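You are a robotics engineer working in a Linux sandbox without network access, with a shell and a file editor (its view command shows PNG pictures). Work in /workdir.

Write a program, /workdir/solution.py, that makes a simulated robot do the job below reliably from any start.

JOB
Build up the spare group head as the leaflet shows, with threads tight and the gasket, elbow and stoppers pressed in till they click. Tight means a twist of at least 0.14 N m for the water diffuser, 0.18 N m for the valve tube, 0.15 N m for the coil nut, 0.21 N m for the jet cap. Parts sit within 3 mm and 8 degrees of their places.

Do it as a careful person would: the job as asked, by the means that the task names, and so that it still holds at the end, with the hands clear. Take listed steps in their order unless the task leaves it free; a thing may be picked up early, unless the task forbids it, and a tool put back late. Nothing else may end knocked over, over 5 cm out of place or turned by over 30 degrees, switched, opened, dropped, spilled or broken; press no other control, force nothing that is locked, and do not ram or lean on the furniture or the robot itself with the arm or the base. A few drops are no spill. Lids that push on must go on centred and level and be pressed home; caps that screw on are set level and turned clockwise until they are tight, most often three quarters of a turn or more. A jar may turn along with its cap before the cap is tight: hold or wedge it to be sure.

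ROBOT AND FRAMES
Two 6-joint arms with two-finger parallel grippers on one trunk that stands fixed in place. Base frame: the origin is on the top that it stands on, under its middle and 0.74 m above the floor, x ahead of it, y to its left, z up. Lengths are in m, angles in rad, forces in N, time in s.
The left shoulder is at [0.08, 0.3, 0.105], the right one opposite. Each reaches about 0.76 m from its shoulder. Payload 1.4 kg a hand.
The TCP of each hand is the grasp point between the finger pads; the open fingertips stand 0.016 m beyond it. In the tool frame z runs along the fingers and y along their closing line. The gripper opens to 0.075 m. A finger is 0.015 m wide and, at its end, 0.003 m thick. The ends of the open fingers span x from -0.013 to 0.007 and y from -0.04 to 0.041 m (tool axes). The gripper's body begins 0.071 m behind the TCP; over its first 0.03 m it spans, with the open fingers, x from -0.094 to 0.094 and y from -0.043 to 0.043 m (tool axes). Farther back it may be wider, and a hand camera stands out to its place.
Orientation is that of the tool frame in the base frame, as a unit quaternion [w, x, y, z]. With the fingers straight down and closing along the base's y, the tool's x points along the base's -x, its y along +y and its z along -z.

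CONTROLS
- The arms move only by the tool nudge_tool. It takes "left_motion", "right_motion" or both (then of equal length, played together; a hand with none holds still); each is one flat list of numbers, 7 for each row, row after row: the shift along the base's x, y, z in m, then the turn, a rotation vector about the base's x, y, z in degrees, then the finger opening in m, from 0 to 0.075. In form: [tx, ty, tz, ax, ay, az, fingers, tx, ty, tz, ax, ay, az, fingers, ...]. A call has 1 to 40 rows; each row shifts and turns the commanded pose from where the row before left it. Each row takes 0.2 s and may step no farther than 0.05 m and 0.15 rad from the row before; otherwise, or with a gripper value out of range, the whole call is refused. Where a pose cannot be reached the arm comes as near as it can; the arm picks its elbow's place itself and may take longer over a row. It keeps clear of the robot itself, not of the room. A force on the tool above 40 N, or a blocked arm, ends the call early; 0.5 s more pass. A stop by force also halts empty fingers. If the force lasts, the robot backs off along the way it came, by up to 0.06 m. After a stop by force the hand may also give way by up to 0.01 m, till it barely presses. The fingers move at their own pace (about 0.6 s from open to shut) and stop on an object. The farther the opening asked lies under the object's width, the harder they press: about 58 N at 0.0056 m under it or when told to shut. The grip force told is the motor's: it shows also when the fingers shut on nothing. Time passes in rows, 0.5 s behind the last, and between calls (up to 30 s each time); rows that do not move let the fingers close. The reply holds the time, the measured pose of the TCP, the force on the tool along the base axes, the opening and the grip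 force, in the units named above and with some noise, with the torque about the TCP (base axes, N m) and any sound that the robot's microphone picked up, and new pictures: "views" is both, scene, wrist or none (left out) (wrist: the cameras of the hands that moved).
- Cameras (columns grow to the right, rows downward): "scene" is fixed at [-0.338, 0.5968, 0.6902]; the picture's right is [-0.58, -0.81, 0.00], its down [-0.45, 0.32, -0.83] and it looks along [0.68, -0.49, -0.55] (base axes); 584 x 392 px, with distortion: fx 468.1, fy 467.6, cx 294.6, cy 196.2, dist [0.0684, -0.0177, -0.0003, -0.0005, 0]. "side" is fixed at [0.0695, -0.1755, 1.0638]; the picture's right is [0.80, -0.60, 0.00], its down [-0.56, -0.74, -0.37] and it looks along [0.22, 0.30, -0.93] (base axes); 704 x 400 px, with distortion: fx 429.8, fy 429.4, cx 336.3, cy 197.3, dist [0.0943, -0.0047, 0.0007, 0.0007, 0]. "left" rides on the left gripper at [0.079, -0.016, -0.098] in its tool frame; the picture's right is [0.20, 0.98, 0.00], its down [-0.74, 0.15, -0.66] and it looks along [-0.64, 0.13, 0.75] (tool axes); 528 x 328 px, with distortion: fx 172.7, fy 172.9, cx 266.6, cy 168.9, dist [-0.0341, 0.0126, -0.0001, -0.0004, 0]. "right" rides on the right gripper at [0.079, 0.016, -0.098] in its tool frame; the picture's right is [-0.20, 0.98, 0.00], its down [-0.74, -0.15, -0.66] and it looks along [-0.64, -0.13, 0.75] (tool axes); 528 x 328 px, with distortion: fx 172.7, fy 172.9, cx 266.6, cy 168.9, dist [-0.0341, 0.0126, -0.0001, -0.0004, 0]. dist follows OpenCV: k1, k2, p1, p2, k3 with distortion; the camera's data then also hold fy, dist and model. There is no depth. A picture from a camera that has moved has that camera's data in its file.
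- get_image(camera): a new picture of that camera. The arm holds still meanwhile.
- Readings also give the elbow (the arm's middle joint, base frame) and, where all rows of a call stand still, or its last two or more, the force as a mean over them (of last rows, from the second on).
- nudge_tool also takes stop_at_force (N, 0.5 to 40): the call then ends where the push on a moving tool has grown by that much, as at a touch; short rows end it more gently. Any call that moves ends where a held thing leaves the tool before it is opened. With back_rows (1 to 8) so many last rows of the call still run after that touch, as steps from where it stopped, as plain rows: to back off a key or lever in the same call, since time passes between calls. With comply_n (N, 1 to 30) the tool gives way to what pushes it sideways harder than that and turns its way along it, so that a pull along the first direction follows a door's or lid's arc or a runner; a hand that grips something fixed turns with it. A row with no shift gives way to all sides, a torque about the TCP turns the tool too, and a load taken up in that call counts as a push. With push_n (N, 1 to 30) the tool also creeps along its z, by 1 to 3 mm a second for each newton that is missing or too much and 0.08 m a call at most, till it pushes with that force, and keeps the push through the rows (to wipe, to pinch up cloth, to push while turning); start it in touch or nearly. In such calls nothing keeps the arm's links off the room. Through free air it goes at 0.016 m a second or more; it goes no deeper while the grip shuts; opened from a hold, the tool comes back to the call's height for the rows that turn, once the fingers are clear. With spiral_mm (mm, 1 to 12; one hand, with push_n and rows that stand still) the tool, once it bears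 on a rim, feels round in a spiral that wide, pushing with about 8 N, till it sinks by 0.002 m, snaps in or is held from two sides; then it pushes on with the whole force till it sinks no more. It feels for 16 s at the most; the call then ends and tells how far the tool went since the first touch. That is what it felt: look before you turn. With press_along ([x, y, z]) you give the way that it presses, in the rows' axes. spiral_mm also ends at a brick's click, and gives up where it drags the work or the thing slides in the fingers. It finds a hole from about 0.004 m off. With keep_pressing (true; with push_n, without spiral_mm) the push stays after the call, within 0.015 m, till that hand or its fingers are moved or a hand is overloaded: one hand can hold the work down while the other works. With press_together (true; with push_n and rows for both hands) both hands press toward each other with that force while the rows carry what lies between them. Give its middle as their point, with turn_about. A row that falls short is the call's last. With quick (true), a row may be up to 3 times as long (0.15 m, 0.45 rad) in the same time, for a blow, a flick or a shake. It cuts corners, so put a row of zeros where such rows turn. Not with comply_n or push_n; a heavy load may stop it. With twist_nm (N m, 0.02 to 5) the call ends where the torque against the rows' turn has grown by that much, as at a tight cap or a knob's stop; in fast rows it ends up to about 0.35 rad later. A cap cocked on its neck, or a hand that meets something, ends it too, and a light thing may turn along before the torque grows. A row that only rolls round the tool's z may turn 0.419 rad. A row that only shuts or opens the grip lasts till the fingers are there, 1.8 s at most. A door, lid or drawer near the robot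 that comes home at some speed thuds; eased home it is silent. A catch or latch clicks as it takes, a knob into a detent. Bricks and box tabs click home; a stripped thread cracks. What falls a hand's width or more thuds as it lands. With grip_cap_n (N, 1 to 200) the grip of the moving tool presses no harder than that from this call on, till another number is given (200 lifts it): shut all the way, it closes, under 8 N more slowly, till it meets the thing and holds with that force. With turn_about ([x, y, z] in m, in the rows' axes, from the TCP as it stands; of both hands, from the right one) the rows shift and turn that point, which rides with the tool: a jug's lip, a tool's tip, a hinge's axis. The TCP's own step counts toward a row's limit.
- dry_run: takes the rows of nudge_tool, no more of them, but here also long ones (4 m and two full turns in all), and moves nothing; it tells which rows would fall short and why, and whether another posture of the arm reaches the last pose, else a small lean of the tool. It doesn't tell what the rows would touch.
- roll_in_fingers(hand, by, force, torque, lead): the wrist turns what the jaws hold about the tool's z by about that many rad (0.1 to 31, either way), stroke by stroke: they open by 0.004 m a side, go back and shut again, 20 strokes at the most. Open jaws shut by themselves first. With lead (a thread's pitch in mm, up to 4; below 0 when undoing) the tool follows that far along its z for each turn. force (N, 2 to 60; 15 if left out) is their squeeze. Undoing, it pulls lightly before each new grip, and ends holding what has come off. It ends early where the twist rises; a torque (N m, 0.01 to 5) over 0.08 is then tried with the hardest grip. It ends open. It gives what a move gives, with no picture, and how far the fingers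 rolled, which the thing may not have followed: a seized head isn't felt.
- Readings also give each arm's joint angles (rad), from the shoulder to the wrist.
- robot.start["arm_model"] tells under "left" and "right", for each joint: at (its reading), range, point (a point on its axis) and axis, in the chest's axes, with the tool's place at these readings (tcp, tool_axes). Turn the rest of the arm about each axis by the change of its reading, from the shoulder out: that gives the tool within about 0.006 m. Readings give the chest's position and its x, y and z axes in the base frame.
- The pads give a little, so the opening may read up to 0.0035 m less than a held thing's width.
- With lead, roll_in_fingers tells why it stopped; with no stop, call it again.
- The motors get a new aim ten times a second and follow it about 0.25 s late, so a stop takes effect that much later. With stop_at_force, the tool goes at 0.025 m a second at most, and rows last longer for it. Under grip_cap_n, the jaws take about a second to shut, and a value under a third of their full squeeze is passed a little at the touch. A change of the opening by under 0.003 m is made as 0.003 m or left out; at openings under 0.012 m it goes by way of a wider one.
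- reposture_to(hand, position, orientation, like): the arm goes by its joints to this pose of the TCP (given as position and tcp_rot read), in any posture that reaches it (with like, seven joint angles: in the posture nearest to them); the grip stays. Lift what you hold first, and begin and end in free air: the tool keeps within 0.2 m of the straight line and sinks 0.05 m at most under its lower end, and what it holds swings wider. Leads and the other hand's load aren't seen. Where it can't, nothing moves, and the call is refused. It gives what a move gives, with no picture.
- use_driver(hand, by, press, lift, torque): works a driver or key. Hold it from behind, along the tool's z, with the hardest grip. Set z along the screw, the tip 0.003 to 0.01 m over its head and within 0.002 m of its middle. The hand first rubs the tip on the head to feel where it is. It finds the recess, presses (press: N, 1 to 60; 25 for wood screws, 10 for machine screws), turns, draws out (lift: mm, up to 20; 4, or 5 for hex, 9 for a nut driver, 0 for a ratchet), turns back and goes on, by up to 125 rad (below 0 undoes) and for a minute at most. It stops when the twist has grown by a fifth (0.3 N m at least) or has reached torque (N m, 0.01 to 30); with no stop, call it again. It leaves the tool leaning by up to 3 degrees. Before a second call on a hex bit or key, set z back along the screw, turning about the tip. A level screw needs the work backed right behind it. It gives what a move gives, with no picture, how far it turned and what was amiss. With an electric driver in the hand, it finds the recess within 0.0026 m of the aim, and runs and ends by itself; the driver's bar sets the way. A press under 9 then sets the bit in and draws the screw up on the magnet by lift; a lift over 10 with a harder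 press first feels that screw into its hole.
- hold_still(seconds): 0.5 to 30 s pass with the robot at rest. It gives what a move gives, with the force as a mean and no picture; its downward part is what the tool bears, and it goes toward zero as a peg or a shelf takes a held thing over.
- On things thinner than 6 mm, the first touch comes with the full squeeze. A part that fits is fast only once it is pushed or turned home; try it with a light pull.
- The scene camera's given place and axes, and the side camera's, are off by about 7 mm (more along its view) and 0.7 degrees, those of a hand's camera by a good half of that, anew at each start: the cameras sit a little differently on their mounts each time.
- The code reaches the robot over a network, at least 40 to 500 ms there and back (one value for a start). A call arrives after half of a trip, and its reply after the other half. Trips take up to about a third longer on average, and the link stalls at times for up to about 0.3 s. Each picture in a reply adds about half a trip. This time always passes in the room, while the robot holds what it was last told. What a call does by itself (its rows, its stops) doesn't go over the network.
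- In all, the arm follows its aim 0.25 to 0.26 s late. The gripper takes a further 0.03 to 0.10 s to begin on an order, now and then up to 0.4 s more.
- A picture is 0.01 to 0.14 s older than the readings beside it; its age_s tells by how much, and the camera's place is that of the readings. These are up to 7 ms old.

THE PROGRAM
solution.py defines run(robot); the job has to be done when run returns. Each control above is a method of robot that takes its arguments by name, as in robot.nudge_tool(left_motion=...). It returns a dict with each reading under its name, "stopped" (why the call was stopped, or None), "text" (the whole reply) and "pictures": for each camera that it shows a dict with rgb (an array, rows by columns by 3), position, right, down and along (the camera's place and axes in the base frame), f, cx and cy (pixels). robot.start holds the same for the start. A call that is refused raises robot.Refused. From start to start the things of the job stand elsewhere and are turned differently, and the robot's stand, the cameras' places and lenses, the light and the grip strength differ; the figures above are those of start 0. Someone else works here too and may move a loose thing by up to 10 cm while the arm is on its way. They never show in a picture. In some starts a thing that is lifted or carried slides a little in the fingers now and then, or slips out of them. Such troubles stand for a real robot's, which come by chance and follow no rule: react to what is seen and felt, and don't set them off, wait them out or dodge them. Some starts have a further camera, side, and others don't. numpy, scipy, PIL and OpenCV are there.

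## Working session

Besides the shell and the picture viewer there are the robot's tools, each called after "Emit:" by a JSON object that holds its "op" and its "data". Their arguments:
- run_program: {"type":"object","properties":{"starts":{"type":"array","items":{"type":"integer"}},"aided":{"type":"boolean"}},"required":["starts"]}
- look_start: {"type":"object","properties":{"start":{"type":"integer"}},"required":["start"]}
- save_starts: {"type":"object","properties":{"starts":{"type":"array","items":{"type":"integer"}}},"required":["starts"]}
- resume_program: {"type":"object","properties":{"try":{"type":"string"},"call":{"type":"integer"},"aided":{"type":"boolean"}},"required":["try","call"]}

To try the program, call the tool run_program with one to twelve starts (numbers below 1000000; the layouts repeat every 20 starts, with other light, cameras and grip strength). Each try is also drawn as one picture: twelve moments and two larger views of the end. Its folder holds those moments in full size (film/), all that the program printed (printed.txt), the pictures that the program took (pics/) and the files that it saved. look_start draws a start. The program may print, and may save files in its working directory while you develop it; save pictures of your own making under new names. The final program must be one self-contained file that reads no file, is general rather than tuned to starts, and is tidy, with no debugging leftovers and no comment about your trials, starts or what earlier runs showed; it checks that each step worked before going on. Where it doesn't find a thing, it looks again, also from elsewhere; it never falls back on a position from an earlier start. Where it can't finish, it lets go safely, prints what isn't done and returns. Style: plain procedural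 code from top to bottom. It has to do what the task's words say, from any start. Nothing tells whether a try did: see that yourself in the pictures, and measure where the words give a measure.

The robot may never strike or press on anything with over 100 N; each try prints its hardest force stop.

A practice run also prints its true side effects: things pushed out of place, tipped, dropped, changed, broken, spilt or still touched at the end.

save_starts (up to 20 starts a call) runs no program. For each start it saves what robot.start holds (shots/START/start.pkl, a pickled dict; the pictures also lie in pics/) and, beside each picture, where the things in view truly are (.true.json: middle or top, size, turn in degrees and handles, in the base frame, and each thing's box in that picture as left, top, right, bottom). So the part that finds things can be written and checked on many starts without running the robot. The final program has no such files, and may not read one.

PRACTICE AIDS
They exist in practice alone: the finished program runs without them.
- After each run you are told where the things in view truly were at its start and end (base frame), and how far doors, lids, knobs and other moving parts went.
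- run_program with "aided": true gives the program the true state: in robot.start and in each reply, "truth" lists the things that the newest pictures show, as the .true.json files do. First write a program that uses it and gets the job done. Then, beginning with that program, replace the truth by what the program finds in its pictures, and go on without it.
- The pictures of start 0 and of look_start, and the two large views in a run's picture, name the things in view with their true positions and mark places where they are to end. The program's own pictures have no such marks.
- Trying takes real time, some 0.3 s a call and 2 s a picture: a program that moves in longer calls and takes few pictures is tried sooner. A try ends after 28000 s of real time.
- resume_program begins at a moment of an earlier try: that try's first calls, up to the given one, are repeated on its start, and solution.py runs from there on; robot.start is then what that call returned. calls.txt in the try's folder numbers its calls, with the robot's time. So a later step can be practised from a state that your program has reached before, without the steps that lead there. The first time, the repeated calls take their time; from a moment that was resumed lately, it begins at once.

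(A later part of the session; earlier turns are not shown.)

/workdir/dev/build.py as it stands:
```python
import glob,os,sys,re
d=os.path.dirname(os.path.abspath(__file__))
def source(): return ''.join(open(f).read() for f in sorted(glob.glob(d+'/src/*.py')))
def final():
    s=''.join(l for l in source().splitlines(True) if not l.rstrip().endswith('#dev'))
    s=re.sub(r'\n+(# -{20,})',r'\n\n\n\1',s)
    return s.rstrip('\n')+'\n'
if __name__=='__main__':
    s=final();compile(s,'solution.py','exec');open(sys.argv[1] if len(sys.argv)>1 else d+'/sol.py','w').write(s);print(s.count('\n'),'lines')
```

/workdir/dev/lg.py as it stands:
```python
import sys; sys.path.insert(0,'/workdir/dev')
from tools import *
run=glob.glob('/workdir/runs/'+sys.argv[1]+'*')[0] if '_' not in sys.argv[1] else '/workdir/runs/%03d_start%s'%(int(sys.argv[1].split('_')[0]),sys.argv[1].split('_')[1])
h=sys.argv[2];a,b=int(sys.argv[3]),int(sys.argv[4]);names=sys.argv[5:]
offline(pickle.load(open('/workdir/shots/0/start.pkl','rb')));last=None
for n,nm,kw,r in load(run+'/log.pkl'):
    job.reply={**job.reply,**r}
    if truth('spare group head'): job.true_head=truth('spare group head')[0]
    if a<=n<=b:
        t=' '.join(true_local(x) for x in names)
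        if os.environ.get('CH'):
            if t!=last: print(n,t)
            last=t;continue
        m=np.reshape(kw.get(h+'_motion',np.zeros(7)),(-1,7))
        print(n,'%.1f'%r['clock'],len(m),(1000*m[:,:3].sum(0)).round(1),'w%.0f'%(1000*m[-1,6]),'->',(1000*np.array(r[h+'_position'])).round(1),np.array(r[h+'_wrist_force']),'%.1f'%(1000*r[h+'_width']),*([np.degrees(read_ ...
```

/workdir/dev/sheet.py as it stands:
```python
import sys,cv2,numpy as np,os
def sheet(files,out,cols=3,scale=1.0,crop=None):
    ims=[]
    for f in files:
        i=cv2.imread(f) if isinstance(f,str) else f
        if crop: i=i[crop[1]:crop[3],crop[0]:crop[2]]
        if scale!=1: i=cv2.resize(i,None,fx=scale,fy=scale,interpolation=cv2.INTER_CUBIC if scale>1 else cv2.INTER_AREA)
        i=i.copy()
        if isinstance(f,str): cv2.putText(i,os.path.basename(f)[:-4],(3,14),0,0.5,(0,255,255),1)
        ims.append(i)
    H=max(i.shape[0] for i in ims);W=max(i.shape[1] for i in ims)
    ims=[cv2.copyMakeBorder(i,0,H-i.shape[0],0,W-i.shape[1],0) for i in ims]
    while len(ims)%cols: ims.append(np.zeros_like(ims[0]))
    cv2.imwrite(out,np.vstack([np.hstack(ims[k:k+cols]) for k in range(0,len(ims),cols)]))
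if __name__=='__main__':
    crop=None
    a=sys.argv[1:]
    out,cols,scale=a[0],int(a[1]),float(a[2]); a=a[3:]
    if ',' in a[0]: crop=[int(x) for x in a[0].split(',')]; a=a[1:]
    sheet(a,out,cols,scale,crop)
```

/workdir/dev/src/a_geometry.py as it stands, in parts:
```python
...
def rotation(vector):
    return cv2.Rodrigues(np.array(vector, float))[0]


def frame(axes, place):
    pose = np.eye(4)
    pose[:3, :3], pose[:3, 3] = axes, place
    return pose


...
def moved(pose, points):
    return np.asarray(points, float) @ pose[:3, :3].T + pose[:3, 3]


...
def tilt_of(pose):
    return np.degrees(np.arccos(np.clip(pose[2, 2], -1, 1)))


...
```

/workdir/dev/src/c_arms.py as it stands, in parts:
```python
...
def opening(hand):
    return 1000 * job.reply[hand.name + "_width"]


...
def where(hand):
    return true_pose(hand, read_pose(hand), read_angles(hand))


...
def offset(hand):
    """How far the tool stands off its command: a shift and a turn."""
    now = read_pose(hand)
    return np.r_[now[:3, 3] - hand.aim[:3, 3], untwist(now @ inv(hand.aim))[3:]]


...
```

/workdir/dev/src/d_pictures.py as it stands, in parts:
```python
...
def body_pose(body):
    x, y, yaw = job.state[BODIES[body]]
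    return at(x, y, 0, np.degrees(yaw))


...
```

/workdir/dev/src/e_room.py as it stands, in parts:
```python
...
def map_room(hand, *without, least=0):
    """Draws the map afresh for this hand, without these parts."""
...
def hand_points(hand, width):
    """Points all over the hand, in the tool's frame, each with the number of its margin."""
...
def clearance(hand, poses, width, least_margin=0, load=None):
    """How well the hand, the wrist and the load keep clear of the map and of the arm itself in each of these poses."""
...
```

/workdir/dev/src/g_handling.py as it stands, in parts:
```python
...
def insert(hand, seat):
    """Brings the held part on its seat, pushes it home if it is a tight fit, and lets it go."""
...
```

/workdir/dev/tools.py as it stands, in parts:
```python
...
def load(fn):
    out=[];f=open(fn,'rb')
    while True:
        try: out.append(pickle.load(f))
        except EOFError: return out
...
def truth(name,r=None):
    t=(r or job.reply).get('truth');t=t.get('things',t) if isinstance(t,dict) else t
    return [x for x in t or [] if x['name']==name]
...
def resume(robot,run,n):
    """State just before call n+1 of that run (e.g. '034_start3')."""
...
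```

Emit:
{"op": "run_program", "data": {"starts": [37,39,43,36,42,45,49], "aided": true}}

```text
start 37: the program ran to its end; ended at 2180 s after 531 calls; force stops 0; side effects: none; picture: runs/049_start37/film.png
truly, at the start (base frame, m): spare group head middle [0.225, -0.005, 0.028], turned 0.0 degrees; shower cup middle [0.253, 0.287, 0.016], turned -90.0 degrees; valve seal middle [0.243, 0.21, 0.02], turned -90.0 degrees; valve plunger middle [0.352, 0.217, 0.02], turned -175.0 degrees; solenoid coil middle [0.354, 0.175, 0.024], turned -90.0 degrees; coil washer middle [0.246, -0.267, 0.019], turned -90.0 degrees; flow jet middle [0.321, -0.41, 0.017], turned -136.0 degrees; jet strainer middle [0.278, -0.359, 0.017], turned -163.0 degrees; copper ring middle [0.356, -0.33, 0.019], turned -90.0 degrees; water diffuser middle [0.246, 0.153, 0.012], turned -90.0 degrees; blue gasket middle [0.343, 0.283, 0.01], turned -90.0 degrees; valve tube middle [0.301, 0.15, 0.041], turned -90.0 degrees; coil nut middle [0.301, -0.267, 0.011], turned -90.0 degrees; drain elbow middle [0.358, -0.267, 0.017], turned -90.0 degrees; jet cap middle [0.352, -0.483, 0.013], turned -77.0 degrees; red stopper middle [0.281, -0.49, 0.01], turned -29.0 degrees
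truly, at the end (base frame, m): spare group head middle [0.225, -0.005, 0.028], turned 0.0 degrees; shower cup middle [0.153, -0.005, 0.05], turned -152.0 degrees; valve seal middle [0.243, 0.21, 0.02], turned -90.0 degrees; valve plunger middle [0.352, 0.217, 0.02], turned -175.0 degrees; solenoid coil middle [0.354, 0.175, 0.024], turned -90.0 degrees; coil washer middle [0.246, -0.267, 0.019], turned -90.0 degrees; flow jet middle [0.289, -0.005, 0.051], turned 21.0 degrees; jet strainer middle [0.375, -0.072, 0.008], turned 99.0 degrees; copper ring middle [0.356, -0.33, 0.019], turned -90.0 degrees; water diffuser middle [0.153, -0.005, 0.05], turned -150.0 degrees; blue gasket middle [0.153, -0.005, 0.046], turned 147.0 degrees; valve tube middle [0.301, 0.15, 0.041], turned -90.0 degrees; coil nut middle [0.301, -0.267, 0.011], turned -90.0 degrees; drain elbow middle [0.358, -0.267, 0.017], turned -90.0 degrees; jet cap middle [0.352, -0.483, 0.013], turned -77.0 degrees; red stopper middle [0.281, -0.49, 0.01], turned -29.0 degrees
Stopped because neither arm can bring the jet strainer to the head. Not fitted: jet strainer, copper ring, jet cap, valve seal, valve plunger, valve tube, solenoid coil, coil washer, coil nut, drain elbow, red stopper, red stopper.

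start 39: the program ran to its end; ended at 1581 s after 786 calls; force stops 0; side effects: none; picture: runs/049_start39/film.png
truly, at the start (base frame, m): spare group head middle [0.223, 0.086, 0.028], turned 149.0 degrees; shower cup middle [0.25, 0.425, 0.016], turned -87.0 degrees; valve seal middle [0.244, 0.348, 0.02], turned -87.0 degrees; valve plunger middle [0.261, 0.501, 0.014], turned 60.0 degrees; solenoid coil middle [0.356, 0.319, 0.024], turned -87.0 degrees; coil washer middle [0.246, -0.117, 0.019], turned -90.0 degrees; flow jet middle [0.232, -0.277, 0.012], turned 174.0 degrees; jet strainer middle [0.287, -0.218, 0.017], turned 151.0 degrees; copper ring middle [0.356, -0.18, 0.019], turned -90.0 degrees; water diffuser middle [0.25, 0.291, 0.012], turned -87.0 degrees; blue gasket middle [0.34, 0.426, 0.01], turned -87.0 degrees; valve tube middle [0.305, 0.291, 0.041], turned -87.0 degrees; coil nut middle [0.301, -0.117, 0.011], turned -90.0 degrees; drain elbow middle [0.358, -0.117, 0.017], turned -90.0 degrees; jet cap middle [0.282, -0.345, 0.013], turned 12.0 degrees; red stopper middle [0.327, -0.294, 0.016], turned -173.0 degrees
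truly, at the end (base frame, m): spare group head middle [0.217, 0.075, 0.028], turned 154.0 degrees; shower cup middle [0.282, 0.045, 0.05], turned -163.0 degrees; valve seal middle [0.209, 0.078, 0.049], turned -165.0 degrees; valve plunger middle [0.21, 0.079, 0.062], turned -45.0 degrees; solenoid coil middle [0.212, 0.084, 0.079], turned 152.0 degrees; coil washer middle [0.209, 0.079, 0.098], turned -89.0 degrees; flow jet middle [0.159, 0.102, 0.051], turned -176.0 degrees; jet strainer middle [0.17, 0.14, 0.018], turned 162.0 degrees; copper ring middle [0.159, 0.103, 0.049], turned -132.0 degrees; water diffuser middle [0.281, 0.044, 0.05], turned -133.0 degrees; blue gasket middle [0.281, 0.044, 0.046], turned 168.0 degrees; valve tube middle [0.209, 0.079, 0.085], turned -99.0 degrees; coil nut middle [0.209, 0.079, 0.103], turned -96.0 degrees; drain elbow middle [0.206, 0.073, 0.121], turned 154.0 degrees; jet cap middle [0.159, 0.103, 0.063], turned 104.0 degrees; red stopper middle [0.132, 0.151, 0.047], turned -139.0 degrees
The group head is built up.

start 43: the program ran to its end; ended at 1624 s after 823 calls; force stops 1, the hardest at 43 N; side effects: none; picture: runs/049_start43/film.png
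truly, at the start (base frame, m): spare group head middle [0.241, 0.018, 0.028], turned 163.0 degrees; shower cup middle [0.253, 0.387, 0.016], turned -90.0 degrees; valve seal middle [0.243, 0.31, 0.02], turned -90.0 degrees; valve plunger middle [0.313, 0.454, 0.014], turned 104.0 degrees; solenoid coil middle [0.354, 0.275, 0.024], turned -90.0 degrees; coil washer middle [0.246, -0.167, 0.019], turned -90.0 degrees; flow jet middle [0.343, -0.391, 0.011], turned 156.0 degrees; jet strainer middle [0.313, -0.296, 0.017], turned -94.0 degrees; copper ring middle [0.356, -0.23, 0.019], turned -90.0 degrees; water diffuser middle [0.246, 0.253, 0.012], turned -90.0 degrees; blue gasket middle [0.343, 0.383, 0.01], turned -90.0 degrees; valve tube middle [0.301, 0.25, 0.041], turned -90.0 degrees; coil nut middle [0.301, -0.167, 0.011], turned -90.0 degrees; drain elbow middle [0.358, -0.167, 0.017], turned -90.0 degrees; jet cap middle [0.269, -0.265, 0.019], turned 82.0 degrees; red stopper middle [0.249, -0.335, 0.016], turned 177.0 degrees
truly, at the end (base frame, m): spare group head middle [0.241, 0.018, 0.028], turned 163.0 degrees; shower cup middle [0.31, -0.004, 0.05], turned -169.0 degrees; valve seal middle [0.234, 0.021, 0.049], turned -149.0 degrees; solenoid coil middle [0.236, 0.025, 0.079], turned 161.0 degrees; coil washer middle [0.233, 0.02, 0.098], turned -76.0 degrees; flow jet middle [0.18, 0.037, 0.051], turned -28.0 degrees; jet strainer middle [0.18, 0.037, 0.059], turned -170.0 degrees; copper ring middle [0.179, 0.037, 0.049], turned -166.0 degrees; water diffuser middle [0.31, -0.004, 0.05], turned -127.0 degrees; blue gasket middle [0.31, -0.004, 0.046], turned 83.0 degrees; valve tube middle [0.233, 0.02, 0.085], turned -112.0 degrees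; coil nut middle [0.233, 0.02, 0.103], turned -65.0 degrees; drain elbow middle [0.231, 0.014, 0.121], turned 164.0 degrees; jet cap middle [0.18, 0.037, 0.063], turned 157.0 degrees; red stopper middle [0.147, 0.081, 0.047], turned -84.0 degrees; red stopper middle [0.127, 0.02, 0.047], turned 7.0 degrees
The group head is built up.

start 36: the program ran to its end; ended at 1877 s after 803 calls; force stops 0; side effects: none; picture: runs/049_start36/film.png
truly, at the start (base frame, m): spare group head middle [0.243, 0.049, 0.028], turned 141.0 degrees; shower cup middle [0.25, 0.407, 0.016], turned -60.0 degrees; valve seal middle [0.243, 0.31, 0.02], turned -90.0 degrees; valve plunger middle [0.3, 0.284, 0.02], turned -135.0 degrees; solenoid coil middle [0.354, 0.275, 0.024], turned -90.0 degrees; coil washer middle [0.246, -0.167, 0.019], turned -90.0 degrees; flow jet middle [0.362, -0.385, 0.006], turned -3.0 degrees; jet strainer middle [0.266, -0.311, 0.017], turned 78.0 degrees; copper ring middle [0.356, -0.23, 0.019], turned -90.0 degrees; water diffuser middle [0.246, 0.253, 0.012], turned -90.0 degrees; blue gasket middle [0.349, 0.4, 0.01], turned -107.0 degrees; valve tube middle [0.301, 0.25, 0.041], turned -90.0 degrees; coil nut middle [0.301, -0.167, 0.011], turned -90.0 degrees; drain elbow middle [0.358, -0.167, 0.017], turned -90.0 degrees; jet cap middle [0.322, -0.394, 0.013], turned 81.0 degrees; red stopper middle [0.263, -0.39, 0.01], turned 174.0 degrees
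truly, at the end (base frame, m): spare group head middle [0.242, 0.048, 0.028], turned 142.0 degrees; shower cup middle [0.299, 0.003, 0.05], turned -170.0 degrees; valve seal middle [0.235, 0.053, 0.049], turned -152.0 degrees; valve plunger middle [0.236, 0.053, 0.062], turned 127.0 degrees; solenoid coil middle [0.238, 0.056, 0.079], turned 137.0 degrees; coil washer middle [0.235, 0.053, 0.098], turned -81.0 degrees; flow jet middle [0.191, 0.087, 0.051], turned -154.0 degrees; water diffuser middle [0.298, 0.003, 0.05], turned -128.0 degrees; blue gasket middle [0.298, 0.003, 0.046], turned -166.0 degrees; valve tube middle [0.235, 0.053, 0.085], turned -97.0 degrees; coil nut middle [0.235, 0.053, 0.103], turned -70.0 degrees; drain elbow middle [0.231, 0.047, 0.121], turned 141.0 degrees; jet cap middle [0.191, 0.087, 0.063], turned -145.0 degrees; red stopper middle [0.176, 0.14, 0.047], turned -88.0 degrees; red stopper middle [0.136, 0.09, 0.047], turned -40.0 degrees; red napkin middle [0.264, -0.533, 0.018], its own corners [[0.197, -0.45, 0.005], [0.176, -0.61, 0.005], [0.356, -0.594, 0.005], [0.324, -0.449, 0.005]], 33% lying open
The group head is built up.

start 42: the program ran to its end; ended at 1213 s after 602 calls; force stops 0; side effects: group washer is still touched; picture: runs/049_start42/film.png
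truly, at the start (base frame, m): spare group head middle [0.297, 0.043, 0.028], turned 75.0 degrees; shower cup middle [0.244, 0.375, 0.016], turned -87.0 degrees; valve seal middle [0.239, 0.297, 0.02], turned -87.0 degrees; valve plunger middle [0.351, 0.321, 0.02], turned 59.0 degrees; solenoid coil middle [0.352, 0.269, 0.024], turned -87.0 degrees; coil washer middle [0.246, -0.167, 0.019], turned -90.0 degrees; flow jet middle [0.285, -0.271, 0.017], turned 148.0 degrees; jet strainer middle [0.301, -0.23, 0.017], turned -90.0 degrees; copper ring middle [0.356, -0.23, 0.019], turned -90.0 degrees; water diffuser middle [0.245, 0.241, 0.012], turned -87.0 degrees; blue gasket middle [0.335, 0.376, 0.01], turned -87.0 degrees; valve tube middle [0.3, 0.241, 0.041], turned -87.0 degrees; coil nut middle [0.301, -0.167, 0.011], turned -90.0 degrees; drain elbow middle [0.358, -0.167, 0.017], turned -90.0 degrees; jet cap middle [0.245, -0.339, 0.019], turned 119.0 degrees; red stopper middle [0.238, -0.254, 0.016], turned -29.0 degrees
truly, at the end (base frame, m): spare group head middle [0.298, 0.043, 0.028], turned 75.0 degrees; shower cup middle [0.279, -0.026, 0.05], turned 145.0 degrees; valve seal middle [0.299, 0.051, 0.049], turned -134.0 degrees; valve plunger middle [0.3, 0.051, 0.062], turned 133.0 degrees; solenoid coil middle [0.305, 0.05, 0.079], turned 80.0 degrees; coil washer middle [0.301, 0.045, 0.312], turned -69.0 degrees; jet strainer middle [0.315, 0.106, 0.059], turned -55.0 degrees; copper ring middle [0.315, 0.104, 0.049], turned -51.0 degrees; water diffuser middle [0.279, -0.026, 0.05], turned -162.0 degrees; blue gasket middle [0.279, -0.026, 0.046], turned -170.0 degrees; valve tube middle [0.3, 0.051, 0.085], turned -76.0 degrees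; coil nut middle [0.301, -0.167, 0.011], turned -90.0 degrees; drain elbow middle [0.358, -0.167, 0.017], turned -90.0 degrees; jet cap middle [0.314, 0.105, 0.063], turned -102.0 degrees; red stopper middle [0.238, -0.254, 0.016], turned -29.0 degrees; red stopper middle [0.31, -0.318, 0.016], turned -108.0 degrees
Stopped because there is no place to put the coil washer down. Not fitted: coil washer, coil nut, drain elbow, red stopper, red stopper.
The hands could not be put away: there is no place to put the coil washer down.

start 45: the program ran to its end; ended at 1588 s after 833 calls; force stops 0; side effects: none; picture: runs/049_start45/film.png
truly, at the start (base frame, m): spare group head middle [0.222, -0.011, 0.028], turned 14.0 degrees; shower cup middle [0.203, 0.337, 0.016], turned -90.0 degrees; valve seal middle [0.193, 0.26, 0.02], turned -90.0 degrees; valve plunger middle [0.251, 0.257, 0.02], turned -90.0 degrees; solenoid coil middle [0.304, 0.225, 0.024], turned -90.0 degrees; coil washer middle [0.196, -0.217, 0.019], turned -90.0 degrees; flow jet middle [0.291, -0.39, 0.017], turned 162.0 degrees; jet strainer middle [0.206, -0.446, 0.011], turned -27.0 degrees; copper ring middle [0.306, -0.28, 0.019], turned -90.0 degrees; water diffuser middle [0.196, 0.203, 0.012], turned -90.0 degrees; blue gasket middle [0.293, 0.333, 0.01], turned -90.0 degrees; valve tube middle [0.251, 0.2, 0.041], turned -90.0 degrees; coil nut middle [0.251, -0.217, 0.011], turned -90.0 degrees; drain elbow middle [0.308, -0.217, 0.017], turned -90.0 degrees; jet cap middle [0.24, -0.336, 0.019], turned 113.0 degrees; red stopper middle [0.304, -0.336, 0.016], turned -156.0 degrees
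truly, at the end (base frame, m): spare group head middle [0.222, -0.011, 0.028], turned 14.0 degrees; shower cup middle [0.152, -0.029, 0.05], turned 157.0 degrees; valve seal middle [0.229, -0.009, 0.049], turned -176.0 degrees; valve plunger middle [0.23, -0.009, 0.062], turned -98.0 degrees; solenoid coil middle [0.23, -0.014, 0.079], turned 11.0 degrees; coil washer middle [0.229, -0.01, 0.098], turned -46.0 degrees; copper ring middle [0.284, 0.005, 0.049], turned -122.0 degrees; water diffuser middle [0.152, -0.029, 0.05], turned -154.0 degrees; blue gasket middle [0.152, -0.029, 0.046], turned 135.0 degrees; valve tube middle [0.23, -0.009, 0.085], turned -82.0 degrees; coil nut middle [0.23, -0.009, 0.103], turned -64.0 degrees; drain elbow middle [0.228, -0.003, 0.121], turned 16.0 degrees; jet cap middle [0.284, 0.004, 0.063], turned -132.0 degrees; red stopper middle [0.335, -0.015, 0.047], turned 79.0 degrees; red stopper middle [0.319, 0.047, 0.047], turned 34.0 degrees; orange t-shirt middle [0.263, 0.554, 0.036], its own corners (two of the hem, then the upper outer ends) [[0.208, 0.472, 0.006], [0.2, 0.638, 0.013], [0.236, 0.605, 0.015], [0.259, 0.523, 0.005]], the middle of its top edge [0.272, 0.614, 0.009], 19% lying open
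The group head is built up.

start 49: the program ran to its end; ended at 1386 s after 858 calls; force stops 0; side effects: none; picture: runs/049_start49/film.png
truly, at the start (base frame, m): spare group head middle [0.277, 0.125, 0.028], turned 24.0 degrees; shower cup middle [0.253, 0.487, 0.016], turned -90.0 degrees; valve seal middle [0.243, 0.41, 0.02], turned -90.0 degrees; valve plunger middle [0.322, 0.558, 0.014], turned 130.0 degrees; solenoid coil middle [0.354, 0.375, 0.024], turned -90.0 degrees; coil washer middle [0.246, -0.067, 0.019], turned -90.0 degrees; flow jet middle [0.232, -0.19, 0.017], turned -75.0 degrees; jet strainer middle [0.264, -0.184, 0.017], turned -64.0 degrees; copper ring middle [0.356, -0.13, 0.019], turned -90.0 degrees; water diffuser middle [0.246, 0.353, 0.012], turned -90.0 degrees; blue gasket middle [0.343, 0.483, 0.01], turned -90.0 degrees; valve tube middle [0.301, 0.35, 0.041], turned -90.0 degrees; coil nut middle [0.301, -0.067, 0.011], turned -90.0 degrees; drain elbow middle [0.358, -0.067, 0.017], turned -90.0 degrees; jet cap middle [0.282, -0.125, 0.019], turned -8.0 degrees; red stopper middle [0.235, -0.224, 0.016], turned -108.0 degrees
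truly, at the end (base frame, m): spare group head middle [0.277, 0.125, 0.028], turned 24.0 degrees; shower cup middle [0.211, 0.096, 0.05], turned 173.0 degrees; valve seal middle [0.284, 0.128, 0.049], turned -161.0 degrees; valve plunger middle [0.285, 0.128, 0.062], turned 26.0 degrees; solenoid coil middle [0.285, 0.124, 0.079], turned 20.0 degrees; coil washer middle [0.284, 0.129, 0.098], turned -68.0 degrees; flow jet middle [0.335, 0.151, 0.051], turned -63.0 degrees; jet strainer middle [0.335, 0.151, 0.059], turned -21.0 degrees; copper ring middle [0.336, 0.151, 0.049], turned -58.0 degrees; water diffuser middle [0.211, 0.096, 0.05], turned -164.0 degrees; blue gasket middle [0.211, 0.096, 0.046], turned 154.0 degrees; valve tube middle [0.284, 0.128, 0.085], turned 164.0 degrees; coil nut middle [0.284, 0.128, 0.103], turned -79.0 degrees; drain elbow middle [0.282, 0.134, 0.121], turned 23.0 degrees; jet cap middle [0.336, 0.15, 0.063], turned -1.0 degrees; red stopper middle [0.39, 0.139, 0.047], turned -82.0 degrees
The group head is built up.
```

```bash
cd /workdir; for k in 37 39 43 36 42 45 49; do echo == $k; grep -E "^(STEP|TROUBLE|FAILED)|leant" runs/049_start$k/notes.txt | awk '/^STEP/{s=$2" "$3;next}{print s": "$0}' | cut -c1-210; done
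```

```text
== 37
jet strainer: TROUBLE 239 stopped in row 20 (right hand): the held thing left the tool; the commanded pose is now the measured one <155.0 -90.0 z0-19 y-102 t87>
jet strainer: TROUBLE 310 neither arm can bring the jet strainer to the head <150.0 -67.0 z-2-18 y99 t90>
jet strainer: TROUBLE 368 neither arm can bring the jet strainer to the head <150.0 -67.0 z-2-18 y99 t90>
jet strainer: TROUBLE 375 neither arm can bring the jet strainer to the head <150.0 -67.0 z-2-18 y99 t90>
jet strainer: TROUBLE 436 neither arm can bring the jet strainer to the head <150.0 -67.0 z-2-18 y99 t90>
jet strainer: TROUBLE 463 neither arm can bring the jet strainer to the head <150.0 -67.0 z-2-18 y99 t90>
jet strainer: TROUBLE 469 neither arm can bring the jet strainer to the head <150.0 -67.0 z-2-18 y99 t90>
jet strainer: TROUBLE 527 neither arm can bring the jet strainer to the head <150.0 -67.0 z-2-18 y99 t90>
== 39
jet strainer: TROUBLE 222 the jet strainer does not go on <67.8 -18.1 z48-70 y57 t1>
copper ring: TROUBLE 261 stopped in row 5 (right hand): the held thing left the tool; the commanded pose is now the measured one <-195.3 101.7 z6-8 y47 t0>
jet cap: TROUBLE 355 the right arm fell short <64.4 0.3 z54-80 y87 t0>
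== 43
red stopper: TROUBLE 702 stopped in row 2 (right hand): the force on the tool passed its limit at 43 N (the readings are from after the stop); the commanded pose is now the measured one <-110.9 335.2 z6-26 y14 
== 36
== 42
coil washer: TROUBLE 559 the coil washer does not go on <9.2 0.4 z108-111 y-142 t2>
coil washer: TROUBLE 588 the coil washer does not go on <9.0 1.4 z109-111 y-142 t0>
coil washer: TROUBLE 590 there is no place to put the coil washer down <7.7 2.1 z136-138 y-142 t0>
coil washer: TROUBLE 592 there is no place to put the coil washer down <8.7 2.3 z164-167 y-142 t1>
coil washer: TROUBLE 594 there is no place to put the coil washer down <9.0 1.4 z193-196 y-142 t1>
coil washer: TROUBLE 596 there is no place to put the coil washer down <8.2 0.1 z222-225 y-142 t3>
coil washer: TROUBLE 598 there is no place to put the coil washer down <5.3 -0.6 z250-257 y-143 t9>
coil washer: TROUBLE 600 there is no place to put the coil washer down <4.4 -0.9 z278-287 y-143 t15>
== 45
== 49
valve plunger: TROUBLE 451 the valve plunger is not where it was <217.2 377.3 z0-28 y106 t0>
```

```bash
cd /workdir; st(){ awk "/STEP $2/{f=1;print;next} /^STEP/{f=0} f" runs/$1/notes.txt | cut -c1-170; }; st 049_start39 "flow jet" | grep -v "  low [0-9]" | tail -28; st 049_start39 "jet strainer" | grep -v "  low [0-9]"
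```

```text
STEP flow jet 150 clock 315.1 21:05:17
 plan 150 right cost 31.9 lean 65 direct
   obs right tray m0.77 n105 [-1.8  0.5  0.7  0.2  0.   0.4] chi 2
  pick m0.28 n76 err [-15.4  -3.9  -0.4] yaw -96 tilt 90.0/90
  feel m0.27 n96 err [-15.4  -5.    1.9] yaw -94 tilt 90.0/90
  feel m0.27 n96 err [-15.1  -4.2   1.7] yaw -93 tilt 90.0/90
  gripped 170 10.2 39.7 [-2.  -5.8  0.3]
  low m-0.04 n61 err [-15.7  -1.9   1.6] yaw -92 tilt 90.0/90
  shut [-3.5 -0. ]:0.28 m-0.07 n61 err [-15.4  -1.1   2.2] yaw -92 tilt 90.0/90
  held [0. 0.]:0.28 m0.28 n67 err [-15.9  -4.5   2.2] yaw -92 tilt 90.0/90
  held [-1.5 -0. ]:0.14 m0.13 n67 err [-8.4 -6.9  3.9] yaw -123 tilt 0.6/1
   obs head m0.35 n692 [-3.9  6.9  3.5  0.1 -0.2 -0.5] chi 30
  held [1.5 0. ]:0.14 m0.13 n67 err [-7.5 -1.2  1. ] yaw -123 tilt 0.7/2
   obs head m0.41 n686 [-2.2  2.6  1.6  0.5 -0.1 -0.4] chi 12
  over 178 <63.8 -1.3 z60-82 y51 t1>
  held up 185 [ 0.3  1.4 -0.9] lag 6.3 <63.8 -1.3 z40-62 y51 t1>
  open 187 <63.8 -1.3 z40-62 y52 t0>
   obs head m0.42 n827 [-3.4  3.1  2.   0.3  0.1  0.4] chi 25
  hue [0.64]
  insp 1 m0.26 n0 err [-7.4  2.5  1. ] yaw -123 tilt 0.0/2
  inspect [-0.1   0.04  0.22  0.26  0.13  0.04  0.09  0.01 -0.03  0.12  0.02 -0.07 -0.14 -0.1 ] <64.1 -1.1 z40-63 y51 t2>
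DONE flow jet <64.1 -1.1 z40-63 y51 t2>
STEP jet strainer 188 clock 383.1 21:06:56
 plan 188 right cost 2.3 lean 10 direct
   obs right tray m0.63 n200 [-0.4 -3.7 -1.8 -0.7  0.6  1.6] chi 34
  pick m0.46 n56 err [-13.4  -1.5  -1.6] yaw -152 tilt 0.0/0
  gripped 194 15.2 23.9 [-0.2 -0.2 -1. ]
  low m0.36 n33 err [-12.6  -2.5  -1.5] yaw -152 tilt 0.0/0
  held [1. 0.]:0.37 m0.34 n33 err [-12.3  -2.3  -1.2] yaw -152 tilt 0.5/0
  held [1.5 0. ]:0.32 m0.29 n33 err [-10.3  -1.    0.2] yaw -152 tilt 0.3/1
   obs head m0.27 n873 [ 2.   8.3 -2.3  0.6 -0.1  0.7] chi 51
  held [1.5 0. ]:0.19 m0.15 n34 err [-7.8  0.8  1.4] yaw -152 tilt 0.5/2
   obs head m0.29 n935 [ 1.9  4.2 -1.5  0.2  0.2  0.8] chi 31
  over 202 <67.0 -11.8 z62-85 y57 t2>
  held up 206 [ 0.6  0.8 10. ] lag 9.1 <66.1 -12.3 z55-77 y57 t1>
  held up 207 [ 0.1  1.2 10. ] lag 9.1 <66.1 -12.3 z55-77 y57 t1>
  held up 208 [ 0.7  0.9 10. ] lag 9.1 <65.2 -12.7 z55-77 y57 t1>
  held up 209 [1.7 0.4 9.8] lag 8.9 <63.8 -12.3 z55-77 y57 t1>
  held up 210 [ 1.8 -0.1  9.8] lag 8.9 <62.9 -12.7 z55-77 y57 t1>
  held up 211 [3.1 0.4 9.9] lag 9.0 <62.0 -13.1 z55-77 y57 t2>
  held up 212 [ 4.5 -0.2 10.2] lag 9.3 <60.7 -12.7 z55-77 y57 t2>
  held up 214 [3.6 4.8 2.8] lag 6.1 <62.4 -18.5 z48-70 y57 t2>
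  held up 215 [2.8 5.5 2.9] lag 6.2 <63.8 -19.0 z48-70 y57 t2>
  held up 216 [3.1 5.4 3. ] lag 6.3 <63.3 -18.1 z48-70 y57 t2>
  held up 217 [2.8 5.5 2.8] lag 6.1 <63.3 -18.1 z48-70 y57 t2>
  held up 218 [2.4 5.8 2.9] lag 6.2 <64.7 -18.5 z48-70 y57 t2>
  held up 219 [1.5 6.2 3. ] lag 6.3 <67.8 -18.1 z48-70 y57 t1>
  held up 220 [2.  6.3 2.9] lag 6.2 <66.9 -18.5 z48-70 y57 t1>
  held up 221 [0.4 6.1 2.9] lag 6.2 <66.9 -18.5 z48-70 y57 t1>
TROUBLE 222 the jet strainer does not go on <67.8 -18.1 z48-70 y57 t1>
  held [2. 0.]:0.32 m0.27 n34 err [-5.   1.2  2.1] yaw -153 tilt 0.3/1
   obs head m0.29 n894 [-0.1  3.9 -0.3  0.4 -0.1  0.9] chi 21
  held [2. 0.]:0.25 m0.18 n34 err [-4.5  1.4  1.7] yaw -152 tilt 0.3/1
   obs head m0.29 n929 [ 0.1  2.   0.  -0.   0.1  0.1] chi 5
  over 231 <65.6 -11.4 z64-87 y57 t1>
  held up 235 [0.3 0.3 9. ] lag 6.1 <65.6 -11.4 z55-77 y57 t1>
  held up 236 [ 0.7 -0.7  9. ] lag 6.0 <62.1 -10.9 z55-77 y57 t1>
  held up 237 [ 1.9 -0.3  8.8] lag 5.9 <61.6 -12.2 z55-77 y57 t1>
  held up 238 [ 2.4 -0.2  8.9] lag 6.0 <60.7 -12.7 z55-78 y57 t2>
  held up 239 [1.8 0.7 8.6] lag 5.8 <62.0 -13.1 z55-77 y57 t1>
  held up 242 [2.5 5.4 1.9] lag 7.1 <64.2 -17.6 z48-71 y57 t4>
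  open 244 <69.8 -38.3 z8-28 y8 t89>
   obs head m0.29 n851 [ 0.   1.7 -0.2  0.2 -0.1  0.7] chi 9
  hue [0.64]
  insp -2 m0.11 n0 err [-11.6 -23.7  39. ] yaw -104 tilt 0.0/89
  inspect [ 0.11  0.1   0.08  0.07  0.03  0.01 -0.01  0.   -0.   -0.02 -0.04 -0.05 -0.05 -0.04] <69.8 -38.3 z7-28 y8 t89>
   obs head m0.30 n824 [-0.2  6.7  1.7  0.8  0.1  1. ] chi 28
   obs head m0.25 n605 [ 1.7  4.6 -0.8  1.  -0.2  1.3] chi 27
  hue [0.35]
  insp 1 m0.05 n0 err [-13.2 -24.2  42. ] yaw -104 tilt 0.0/89
  insp 1 m0.05 n0 err [-13.2 -24.2  42. ] yaw -104 tilt 0.0/89
  inspect [0.03 0.04 0.05 0.05 0.04 0.02 0.02 0.02 0.02 0.02 0.02 0.03 0.03 0.03] <69.8 -38.3 z7-28 y8 t89>
  elsewhere [(array([166., 148.,   9.]), np.float64(0.47)), (array([189., 127.,  16.]), np.float64(0.45))]
DONE jet strainer <69.8 -38.3 z7-28 y8 t89>
```

```bash
cd /workdir; cat > dev/t55.py <<'E'
from tools import *
import re
for d in sorted(sum([glob.glob('/workdir/runs/%s*'%r) for r in sys.argv[1:]],[])):
    last=None;ch=[]
    for n,nm,kw,r in load(d+'/log.pkl'):
        H=truth('spare group head',r) if r.get('truth') else []
        if H:
            p=np.r_[1000*np.array(H[0]['centre'][:2]),H[0]['yaw']]
            if last is None or np.abs(p-last).max()>1.5: ch.append((n,p.round().tolist()));last=p
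    m=np.array([float(x) for x in re.findall(r'obs head m([\d.]+)',open(d+'/notes.txt').read())])
    print(d[-11:],ch[1:] and ch,np.percentile(m,[0,5,25,50,75]))
E
python dev/t55.py 049 046 045
```

```text
045_start10 [] [0.43 0.44 0.48 0.51 0.53]
045_start11 [] [0.46 0.46 0.48 0.51 0.54]
045_start12 [] [0.37 0.4  0.45 0.47 0.5 ]
045_start13 [] [0.26 0.4  0.44 0.46 0.48]
045_start14 [] [0.43 0.45 0.46 0.48 0.5 ]
/045_start6 [] [0.33 0.36 0.43 0.46 0.47]
046_start35 [] [0.41 0.44 0.48 0.5  0.52]
046_start36 [] [0.18 0.25 0.48 0.52 0.53]
046_start37 [] [0.42 0.43 0.45 0.46 0.49]
046_start38 [] [0.42 0.43 0.44 0.47 0.5 ]
046_start39 [] [0.22 0.22 0.43 0.46 0.48]
046_start43 [] [0.4  0.4  0.49 0.51 0.53]
049_start36 [] [0.26 0.42 0.48 0.51 0.54]
049_start37 [] [0.4  0.42 0.46 0.48 0.51]
049_start39 [(0, [223.0, 86.0, 149.0]), (188, [222.0, 84.0, 150.0]), (189, [217.0, 75.0, 154.0])] [0.25 0.29 0.43 0.48 0.5 ]
049_start42 [] [0.4  0.44 0.46 0.48 0.49]
049_start43 [] [0.38 0.47 0.49 0.51 0.52]
049_start45 [] [0.4  0.42 0.45 0.47 0.49]
049_start49 [] [0.38 0.41 0.42 0.48 0.51]
```

```bash
cd /workdir; J=1 python dev/lg.py 049_39 right 184 190; cat > /tmp/a.py <<'E'
import sys; sys.path.insert(0,'/workdir/dev')
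from tools import *
run='049_start39';log={e[0]:e for e in load('/workdir/runs/'+run+'/log.pkl')}
resume(None,run,188);job.reply={**job.reply,**log[188][3]};hand=job.right;part=job.parts[0];map_room(hand,part)
m=np.reshape(log[189][2]['right_motion'],(-1,7));P=hand.aim;W=where(hand);pts=hand_points(hand,opening(hand));print(W[:3,3],hand.sag,offset(hand));O=at(*(W-P)[:3,3])
for r in m:
    P=frame(rotation(np.radians(r[3:6]))@P[:3,:3],P[:3,3]+1000*r[:3]);Q=O@P;X=moved(inv(body_pose('head'))@Q,pts[:,:3]);cam=X[-18:]
    print(Q[:3,3].round(),'lean %.0f'%(180-tilt_of(Q)),[clearance(hand,Q[None],18,k).round() for k in(0,2)],'cam',cam.mean(0).round(),cam[:,2].min().round())
E
python /tmp/a.py
```

```text
184 373.1 2 [-0.5 -0.7 -4. ] w0 -> [155.7 119.5  87.7] [ 0.4 -0.2  0.5] 10.2 [ 77.   0. 140. -28.  89.  -1.]  
185 374.0 1 [-0.  -0.3 -2.4] w0 -> [155.9 120.5  87.6] [ 0.2 -0.8  1.1] 10.2 [ 77.   1. 140. -28.  89.  -1.]  
186 375.2 2 [1.5 3.5 6.2] w0 -> [156.4 120.2  87.5] [-0.5 -1.6 -1. ] 10.2 [ 76.   1. 140. -29.  88.  -1.]  
187 381.4 3 [0. 0. 0.] w18 -> [156.3 120.2  87.7] [-1.1 -1.7  0.8] 11.5 [ 76.   1. 140. -29.  88.  -1.]  
188 383.1 5 [ 0.3 -0.5 29.9] w18 -> [156.  118.9  89.5] [  3.7  13.2 -12.1] 11.5 [ 76.  -0. 137. -22.  88.  -1.]  
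189 389.0 18 [ 127.6 -332.8  -31. ] w28 -> [ 283.8 -211.2   85.9] [0.1 0.3 0. ] 27.3 [ 20. -12. 124.  52.  88.   0.]  
190 390.6 4 [ -0.2  -2.7 -13.5] w28 -> [ 286.1 -213.7   75.5] [-0.7 -0.2  0.6] 27.3 [ 21. -10. 124.  51.  91.   1.]  
[158.3  110.21  68.03] [  1.55  -3.07 -14.    -0.05   0.01   0.  ] [  1.55  -3.07 -27.92  -0.06   0.01   0.  ]
[158. 110.  66.] lean 68 [array([-6.]), array([-15.])] cam [ 30. 136.  32.] 6.0
[158. 110.  79.] lean 68 [array([7.]), array([-2.])] cam [ 29. 136.  45.] 19.0
[158. 110.  79.] lean 68 [array([7.]), array([-2.])] cam [ 29. 136.  45.] 19.0
[154.  91.  87.] lean 68 [array([18.]), array([17.])] cam [ 23. 155.  53.] 27.0
[150.  71.  93.] lean 68 [array([24.]), array([24.])] cam [ 16. 174.  59.] 33.0
[150.  71.  93.] lean 68 [array([24.]), array([24.])] cam [ 16. 174.  59.] 33.0
[178.  55.  83.] lean 64 [array([23.]), array([23.])] cam [ -5. 177.  58.] 32.0
[203.  36.  73.] lean 60 [array([22.]), array([8.])] cam [-26. 182.  59.] 31.0
[226.  15.  64.] lean 55 [array([6.]), array([-4.])] cam [-46. 189.  60.] 32.0
[246.  -9.  57.] lean 51 [array([10.]), array([-11.])] cam [-64. 198.  62.] 34.0
[263. -34.  50.] lean 47 [array([13.]), array([13.])] cam [-80. 208.  66.] 37.0
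[276. -61.  44.] lean 42 [array([18.]), array([14.])] cam [-95. 220.  71.] 42.0
[286. -89.  40.] lean 38 [array([12.]), array([3.])] cam [-109.  232.   76.] 47.0
[ 292. -116.   37.] lean 34 [array([8.]), array([-2.])] cam [-120.  245.   83.] 54.0
[ 295. -144.   35.] lean 29 [array([5.]), array([-4.])] cam [-130.  259.   90.] 62.0
[ 295. -171.   34.] lean 25 [array([14.]), array([5.])] cam [-137.  273.   99.] 72.0
[ 292. -198.   35.] lean 21 [array([14.]), array([5.])] cam [-144.  286.  108.] 82.0
[ 286. -223.   37.] lean 16 [array([16.]), array([7.])] cam [-148.  300.  119.] 93.0
```

```bash
cd /workdir; st(){ awk "/STEP $2/{f=1;print;next} /^STEP/{f=0} f" runs/$1/notes.txt | cut -c1-170; }; st 049_start42 "coil washer" | head -48; J=1 python dev/lg.py 049_42 left 545 558 | cut -c1-200
```

```text
STEP coil washer 526 clock 1029.2 21:24:47
 plan 526 left cost 4.2 lean 15 direct
   obs right tray m0.51 n168 [-2.3  2.5  1.8 -0.5 -0.1  0.4] chi 13
  pick m0.67 n80 err [ 0.6 -2.6  0.9] yaw 90 tilt 0.0/0
  gripped 535 21.6 33.7 [-0.4  1.3 -5.1]
  low m0.55 n56 err [ 1.2 -3.6  1.4] yaw 91 tilt 0.1/0
  held [0.5 0. ]:0.53 m0.50 n56 err [ 1.4 -2.9  1.1] yaw 91 tilt 0.3/0
  held [0.5 0. ]:0.48 m0.46 n56 err [ 6.3 -1.4 -1.9] yaw 91 tilt 0.3/1
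   obs head m0.49 n643 [-0.2 -0.7 -0.2 -0.4  0.4  0.1] chi 3
  held [0.5 0. ]:0.51 m0.48 n56 err [ 5.7 -1.9 -1.9] yaw 91 tilt 0.3/1
   obs head m0.51 n662 [-0.4 -0.5  0.  -0.3  0.4  0.1] chi 2
  over 541 <10.1 4.8 z124-127 y-142 t1>
  low 542 [-0.2  1.3 23.9] lag 0.4 [-1.9  0.8 -1.6] <11.1 5.0 z123-125 y-142 t1>
  low 543 [ 0.5 -0.9 23.5] lag 2.5 [-1.  -0.4 -0.4] <10.6 2.8 z122-125 y-142 t2>
  low 544 [ 0.5 -0.7 20.7] lag 2.2 [-0.3 -0.2  1.5] <10.4 3.8 z119-122 y-141 t2>
  low 545 [ 0.9 -0.3 20.6] lag 4.6 [-0.3 -0.3  1.5] <10.4 3.8 z119-122 y-142 t2>
  held up 545 [ 0.9 -0.3 17.6] lag 4.6 <10.4 3.8 z119-122 y-142 t2>
  low 547 [ 1.8 -2.1 16.2] lag 2.7 [ 0.4 -1.7  0.5] <9.0 1.4 z114-117 y-141 t2>
  low 548 [ 1.8 -2.1 14.3] lag 3.3 [ 1.8 -1.8  1.1] <9.0 1.4 z113-116 y-142 t2>
  low 549 [ 2.6 -1.  12. ] lag 3.5 [ 2.5 -1.   0.1] <9.0 1.4 z111-114 y-142 t2>
  low 550 [ 2.5 -1.2 10.3] lag 4.3 [0.2 0.2 1. ] <9.0 1.4 z109-112 y-142 t2>
  held up 550 [ 2.5 -1.2  7.3] lag 4.3 <9.0 1.4 z109-112 y-142 t2>
  held up 551 [ 2.3 -1.8  7.2] lag 4.3 <9.0 1.4 z109-111 y-142 t2>
  held up 552 [ 2.3 -1.9  7.2] lag 4.3 <9.0 1.4 z109-111 y-142 t2>
  low 554 [ 2.1 -2.3  9.9] lag 6.4 [0.2 0.3 0.5] <9.0 1.4 z108-111 y-142 t2>
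  held up 554 [ 2.1 -2.3  6.9] lag 6.4 <9.0 1.4 z108-111 y-142 t2>
  held up 555 [ 2.2 -2.7  6.6] lag 6.1 <9.2 0.4 z108-111 y-142 t2>
  held up 556 [ 3.2 -2.1  6.4] lag 5.9 <9.2 0.4 z108-111 y-142 t2>
  held up 557 [ 2.3 -2.3  6.7] lag 6.3 <9.2 0.4 z108-111 y-142 t2>
  held up 558 [ 2.3 -2.2  6.9] lag 6.4 <9.2 0.4 z108-111 y-142 t2>
TROUBLE 559 the coil washer does not go on <9.2 0.4 z108-111 y-142 t2>
  held [1. 0.]:0.49 m0.44 n56 err [ 5.6 -2.7 -2.4] yaw 91 tilt 0.1/2
   obs head m0.48 n636 [-1.6  0.4 -0.5  0.   0.5 -0. ] chi 2
  held [1. 0.]:0.49 m0.43 n56 err [ 4.6 -2.5 -1.6] yaw 91 tilt 0.1/1
   obs head m0.50 n660 [-1.1  0.3 -0.1  0.   0.4 -0.1] chi 1
  over 568 <9.1 4.5 z126-129 y-142 t2>
  low 569 [-0.4  0.4 -0.9] lag 1.2 [ 0.  -0.5  1. ] <8.9 5.5 z124-126 y-142 t2>
  low 570 [ 0.4 -0.7 24. ] lag 2.5 [-0.3 -0.5  0.1] <9.4 3.6 z122-125 y-142 t2>
  low 571 [-0.6 -0.  20.7] lag 1.8 [-1.9  0.5 -0.7] <10.1 4.8 z119-122 y-143 t2>
  low 572 [ 1.   0.1 20.9] lag 4.4 [ 0.3 -0.5  1.7] <9.4 3.6 z119-122 y-143 t2>
  held up 572 [ 1.   0.1 17.9] lag 4.4 <9.4 3.6 z119-122 y-143 t2>
  low 574 [ 2.3 -1.3 16.6] lag 2.6 [ 0.5 -0.8  0.1] <9.0 1.4 z115-118 y-142 t2>
  low 575 [ 2.2 -1.2 16.3] lag 4.8 [ 1.6 -1.8  1.3] <9.0 1.4 z115-118 y-142 t2>
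  held up 575 [ 2.2 -1.2 13.3] lag 4.8 <9.0 1.4 z115-118 y-142 t2>
  low 577 [ 2.9 -0.6 13.9] lag 4.9 [ 1.  -0.7 -0.1] <9.0 1.4 z112-115 y-142 t2>
  held up 577 [ 2.9 -0.6 10.9] lag 4.9 <9.0 1.4 z112-115 y-142 t2>
  low 579 [ 2.2 -1.  11.1] lag 4.7 [-0.3  1.1 -1.1] <9.0 1.4 z110-112 y-142 t2>
  held up 579 [ 2.2 -1.   8.1] lag 4.7 <9.0 1.4 z110-112 y-142 t2>
545 1060.1 2 [-0.2  0.4 -2.5] w0 -> [294.3  59.6 125.1] [-0.3 -0.3  1.5] 21.6 [45. 10. 93. 63. 89.  4.]  
546 1065.1 21 [ 0. -0.  0.] w0 -> [295.8  57.8 121.3] [-1.5  0.1  0.4] 21.6 [45. 10. 93. 62. 89.  4.]  
547 1066.2 2 [-2.1  1.8 -2.5] w0 -> [295.3  57.7 120.7] [ 0.4 -1.7  0.5] 21.6 [45. 10. 94. 61. 89.  5.]  
548 1067.5 2 [-1.6  1.9 -2.5] w0 -> [295.4  57.7 118.8] [ 1.8 -1.8  1.1] 21.6 [45. 10. 94. 61. 89.  4.]  
549 1068.6 2 [-0.2  1.1 -2.5] w0 -> [296.2  58.7 116.5] [ 2.5 -1.   0.1] 21.6 [45. 10. 95. 61. 89.  4.]  
550 1069.8 2 [ 0.   0.  -2.5] w0 -> [296.1  58.5 114.8] [0.2 0.2 1. ] 21.6 [45. 11. 95. 61. 89.  4.]  
551 1074.8 21 [0. 0. 0.] w0 -> [295.8  57.9 114.8] [ 0.7 -0.7  0.8] 21.6 [45. 11. 94. 61. 89.  4.]  
552 1079.8 21 [0. 0. 0.] w0 -> [295.8  57.8 114.8] [ 0.7 -0.4 -0.4] 21.6 [45. 11. 95. 60. 88.  4.]  
553 1084.7 21 [-0. -0.  0.] w0 -> [295.7  57.5 114.4] [ 0.2 -0.8  0.6] 21.6 [45. 10. 95. 60. 89.  4.]  
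554 1085.9 2 [ 0.   0.  -2.5] w0 -> [295.7  57.4 114.4] [0.2 0.3 0.5] 21.6 [45. 11. 94. 60. 89.  4.]  
555 1091.0 21 [ 0. -0.  0.] w0 -> [295.8  57.  114.1] [-0.4 -0.4 -0.1] 21.6 [45. 11. 95. 60. 89.  4.]  
556 1096.0 21 [ 0. -0.  0.] w0 -> [296.8  57.6 113.9] [-1.2  0.6  0.6] 21.6 [45. 11. 95. 60. 89.  4.]  
557 1100.9 21 [-0.  0.  0.] w0 -> [295.9  57.4 114.3] [-0.4 -0.3  1.2] 21.6 [45. 11. 95. 60. 89.  4.]  
558 1105.9 21 [0. 0. 0.] w0 -> [295.9  57.5 114.4] [-0.6 -0.8  1.2] 21.6 [45. 11. 95. 60. 89.  4.]  
```

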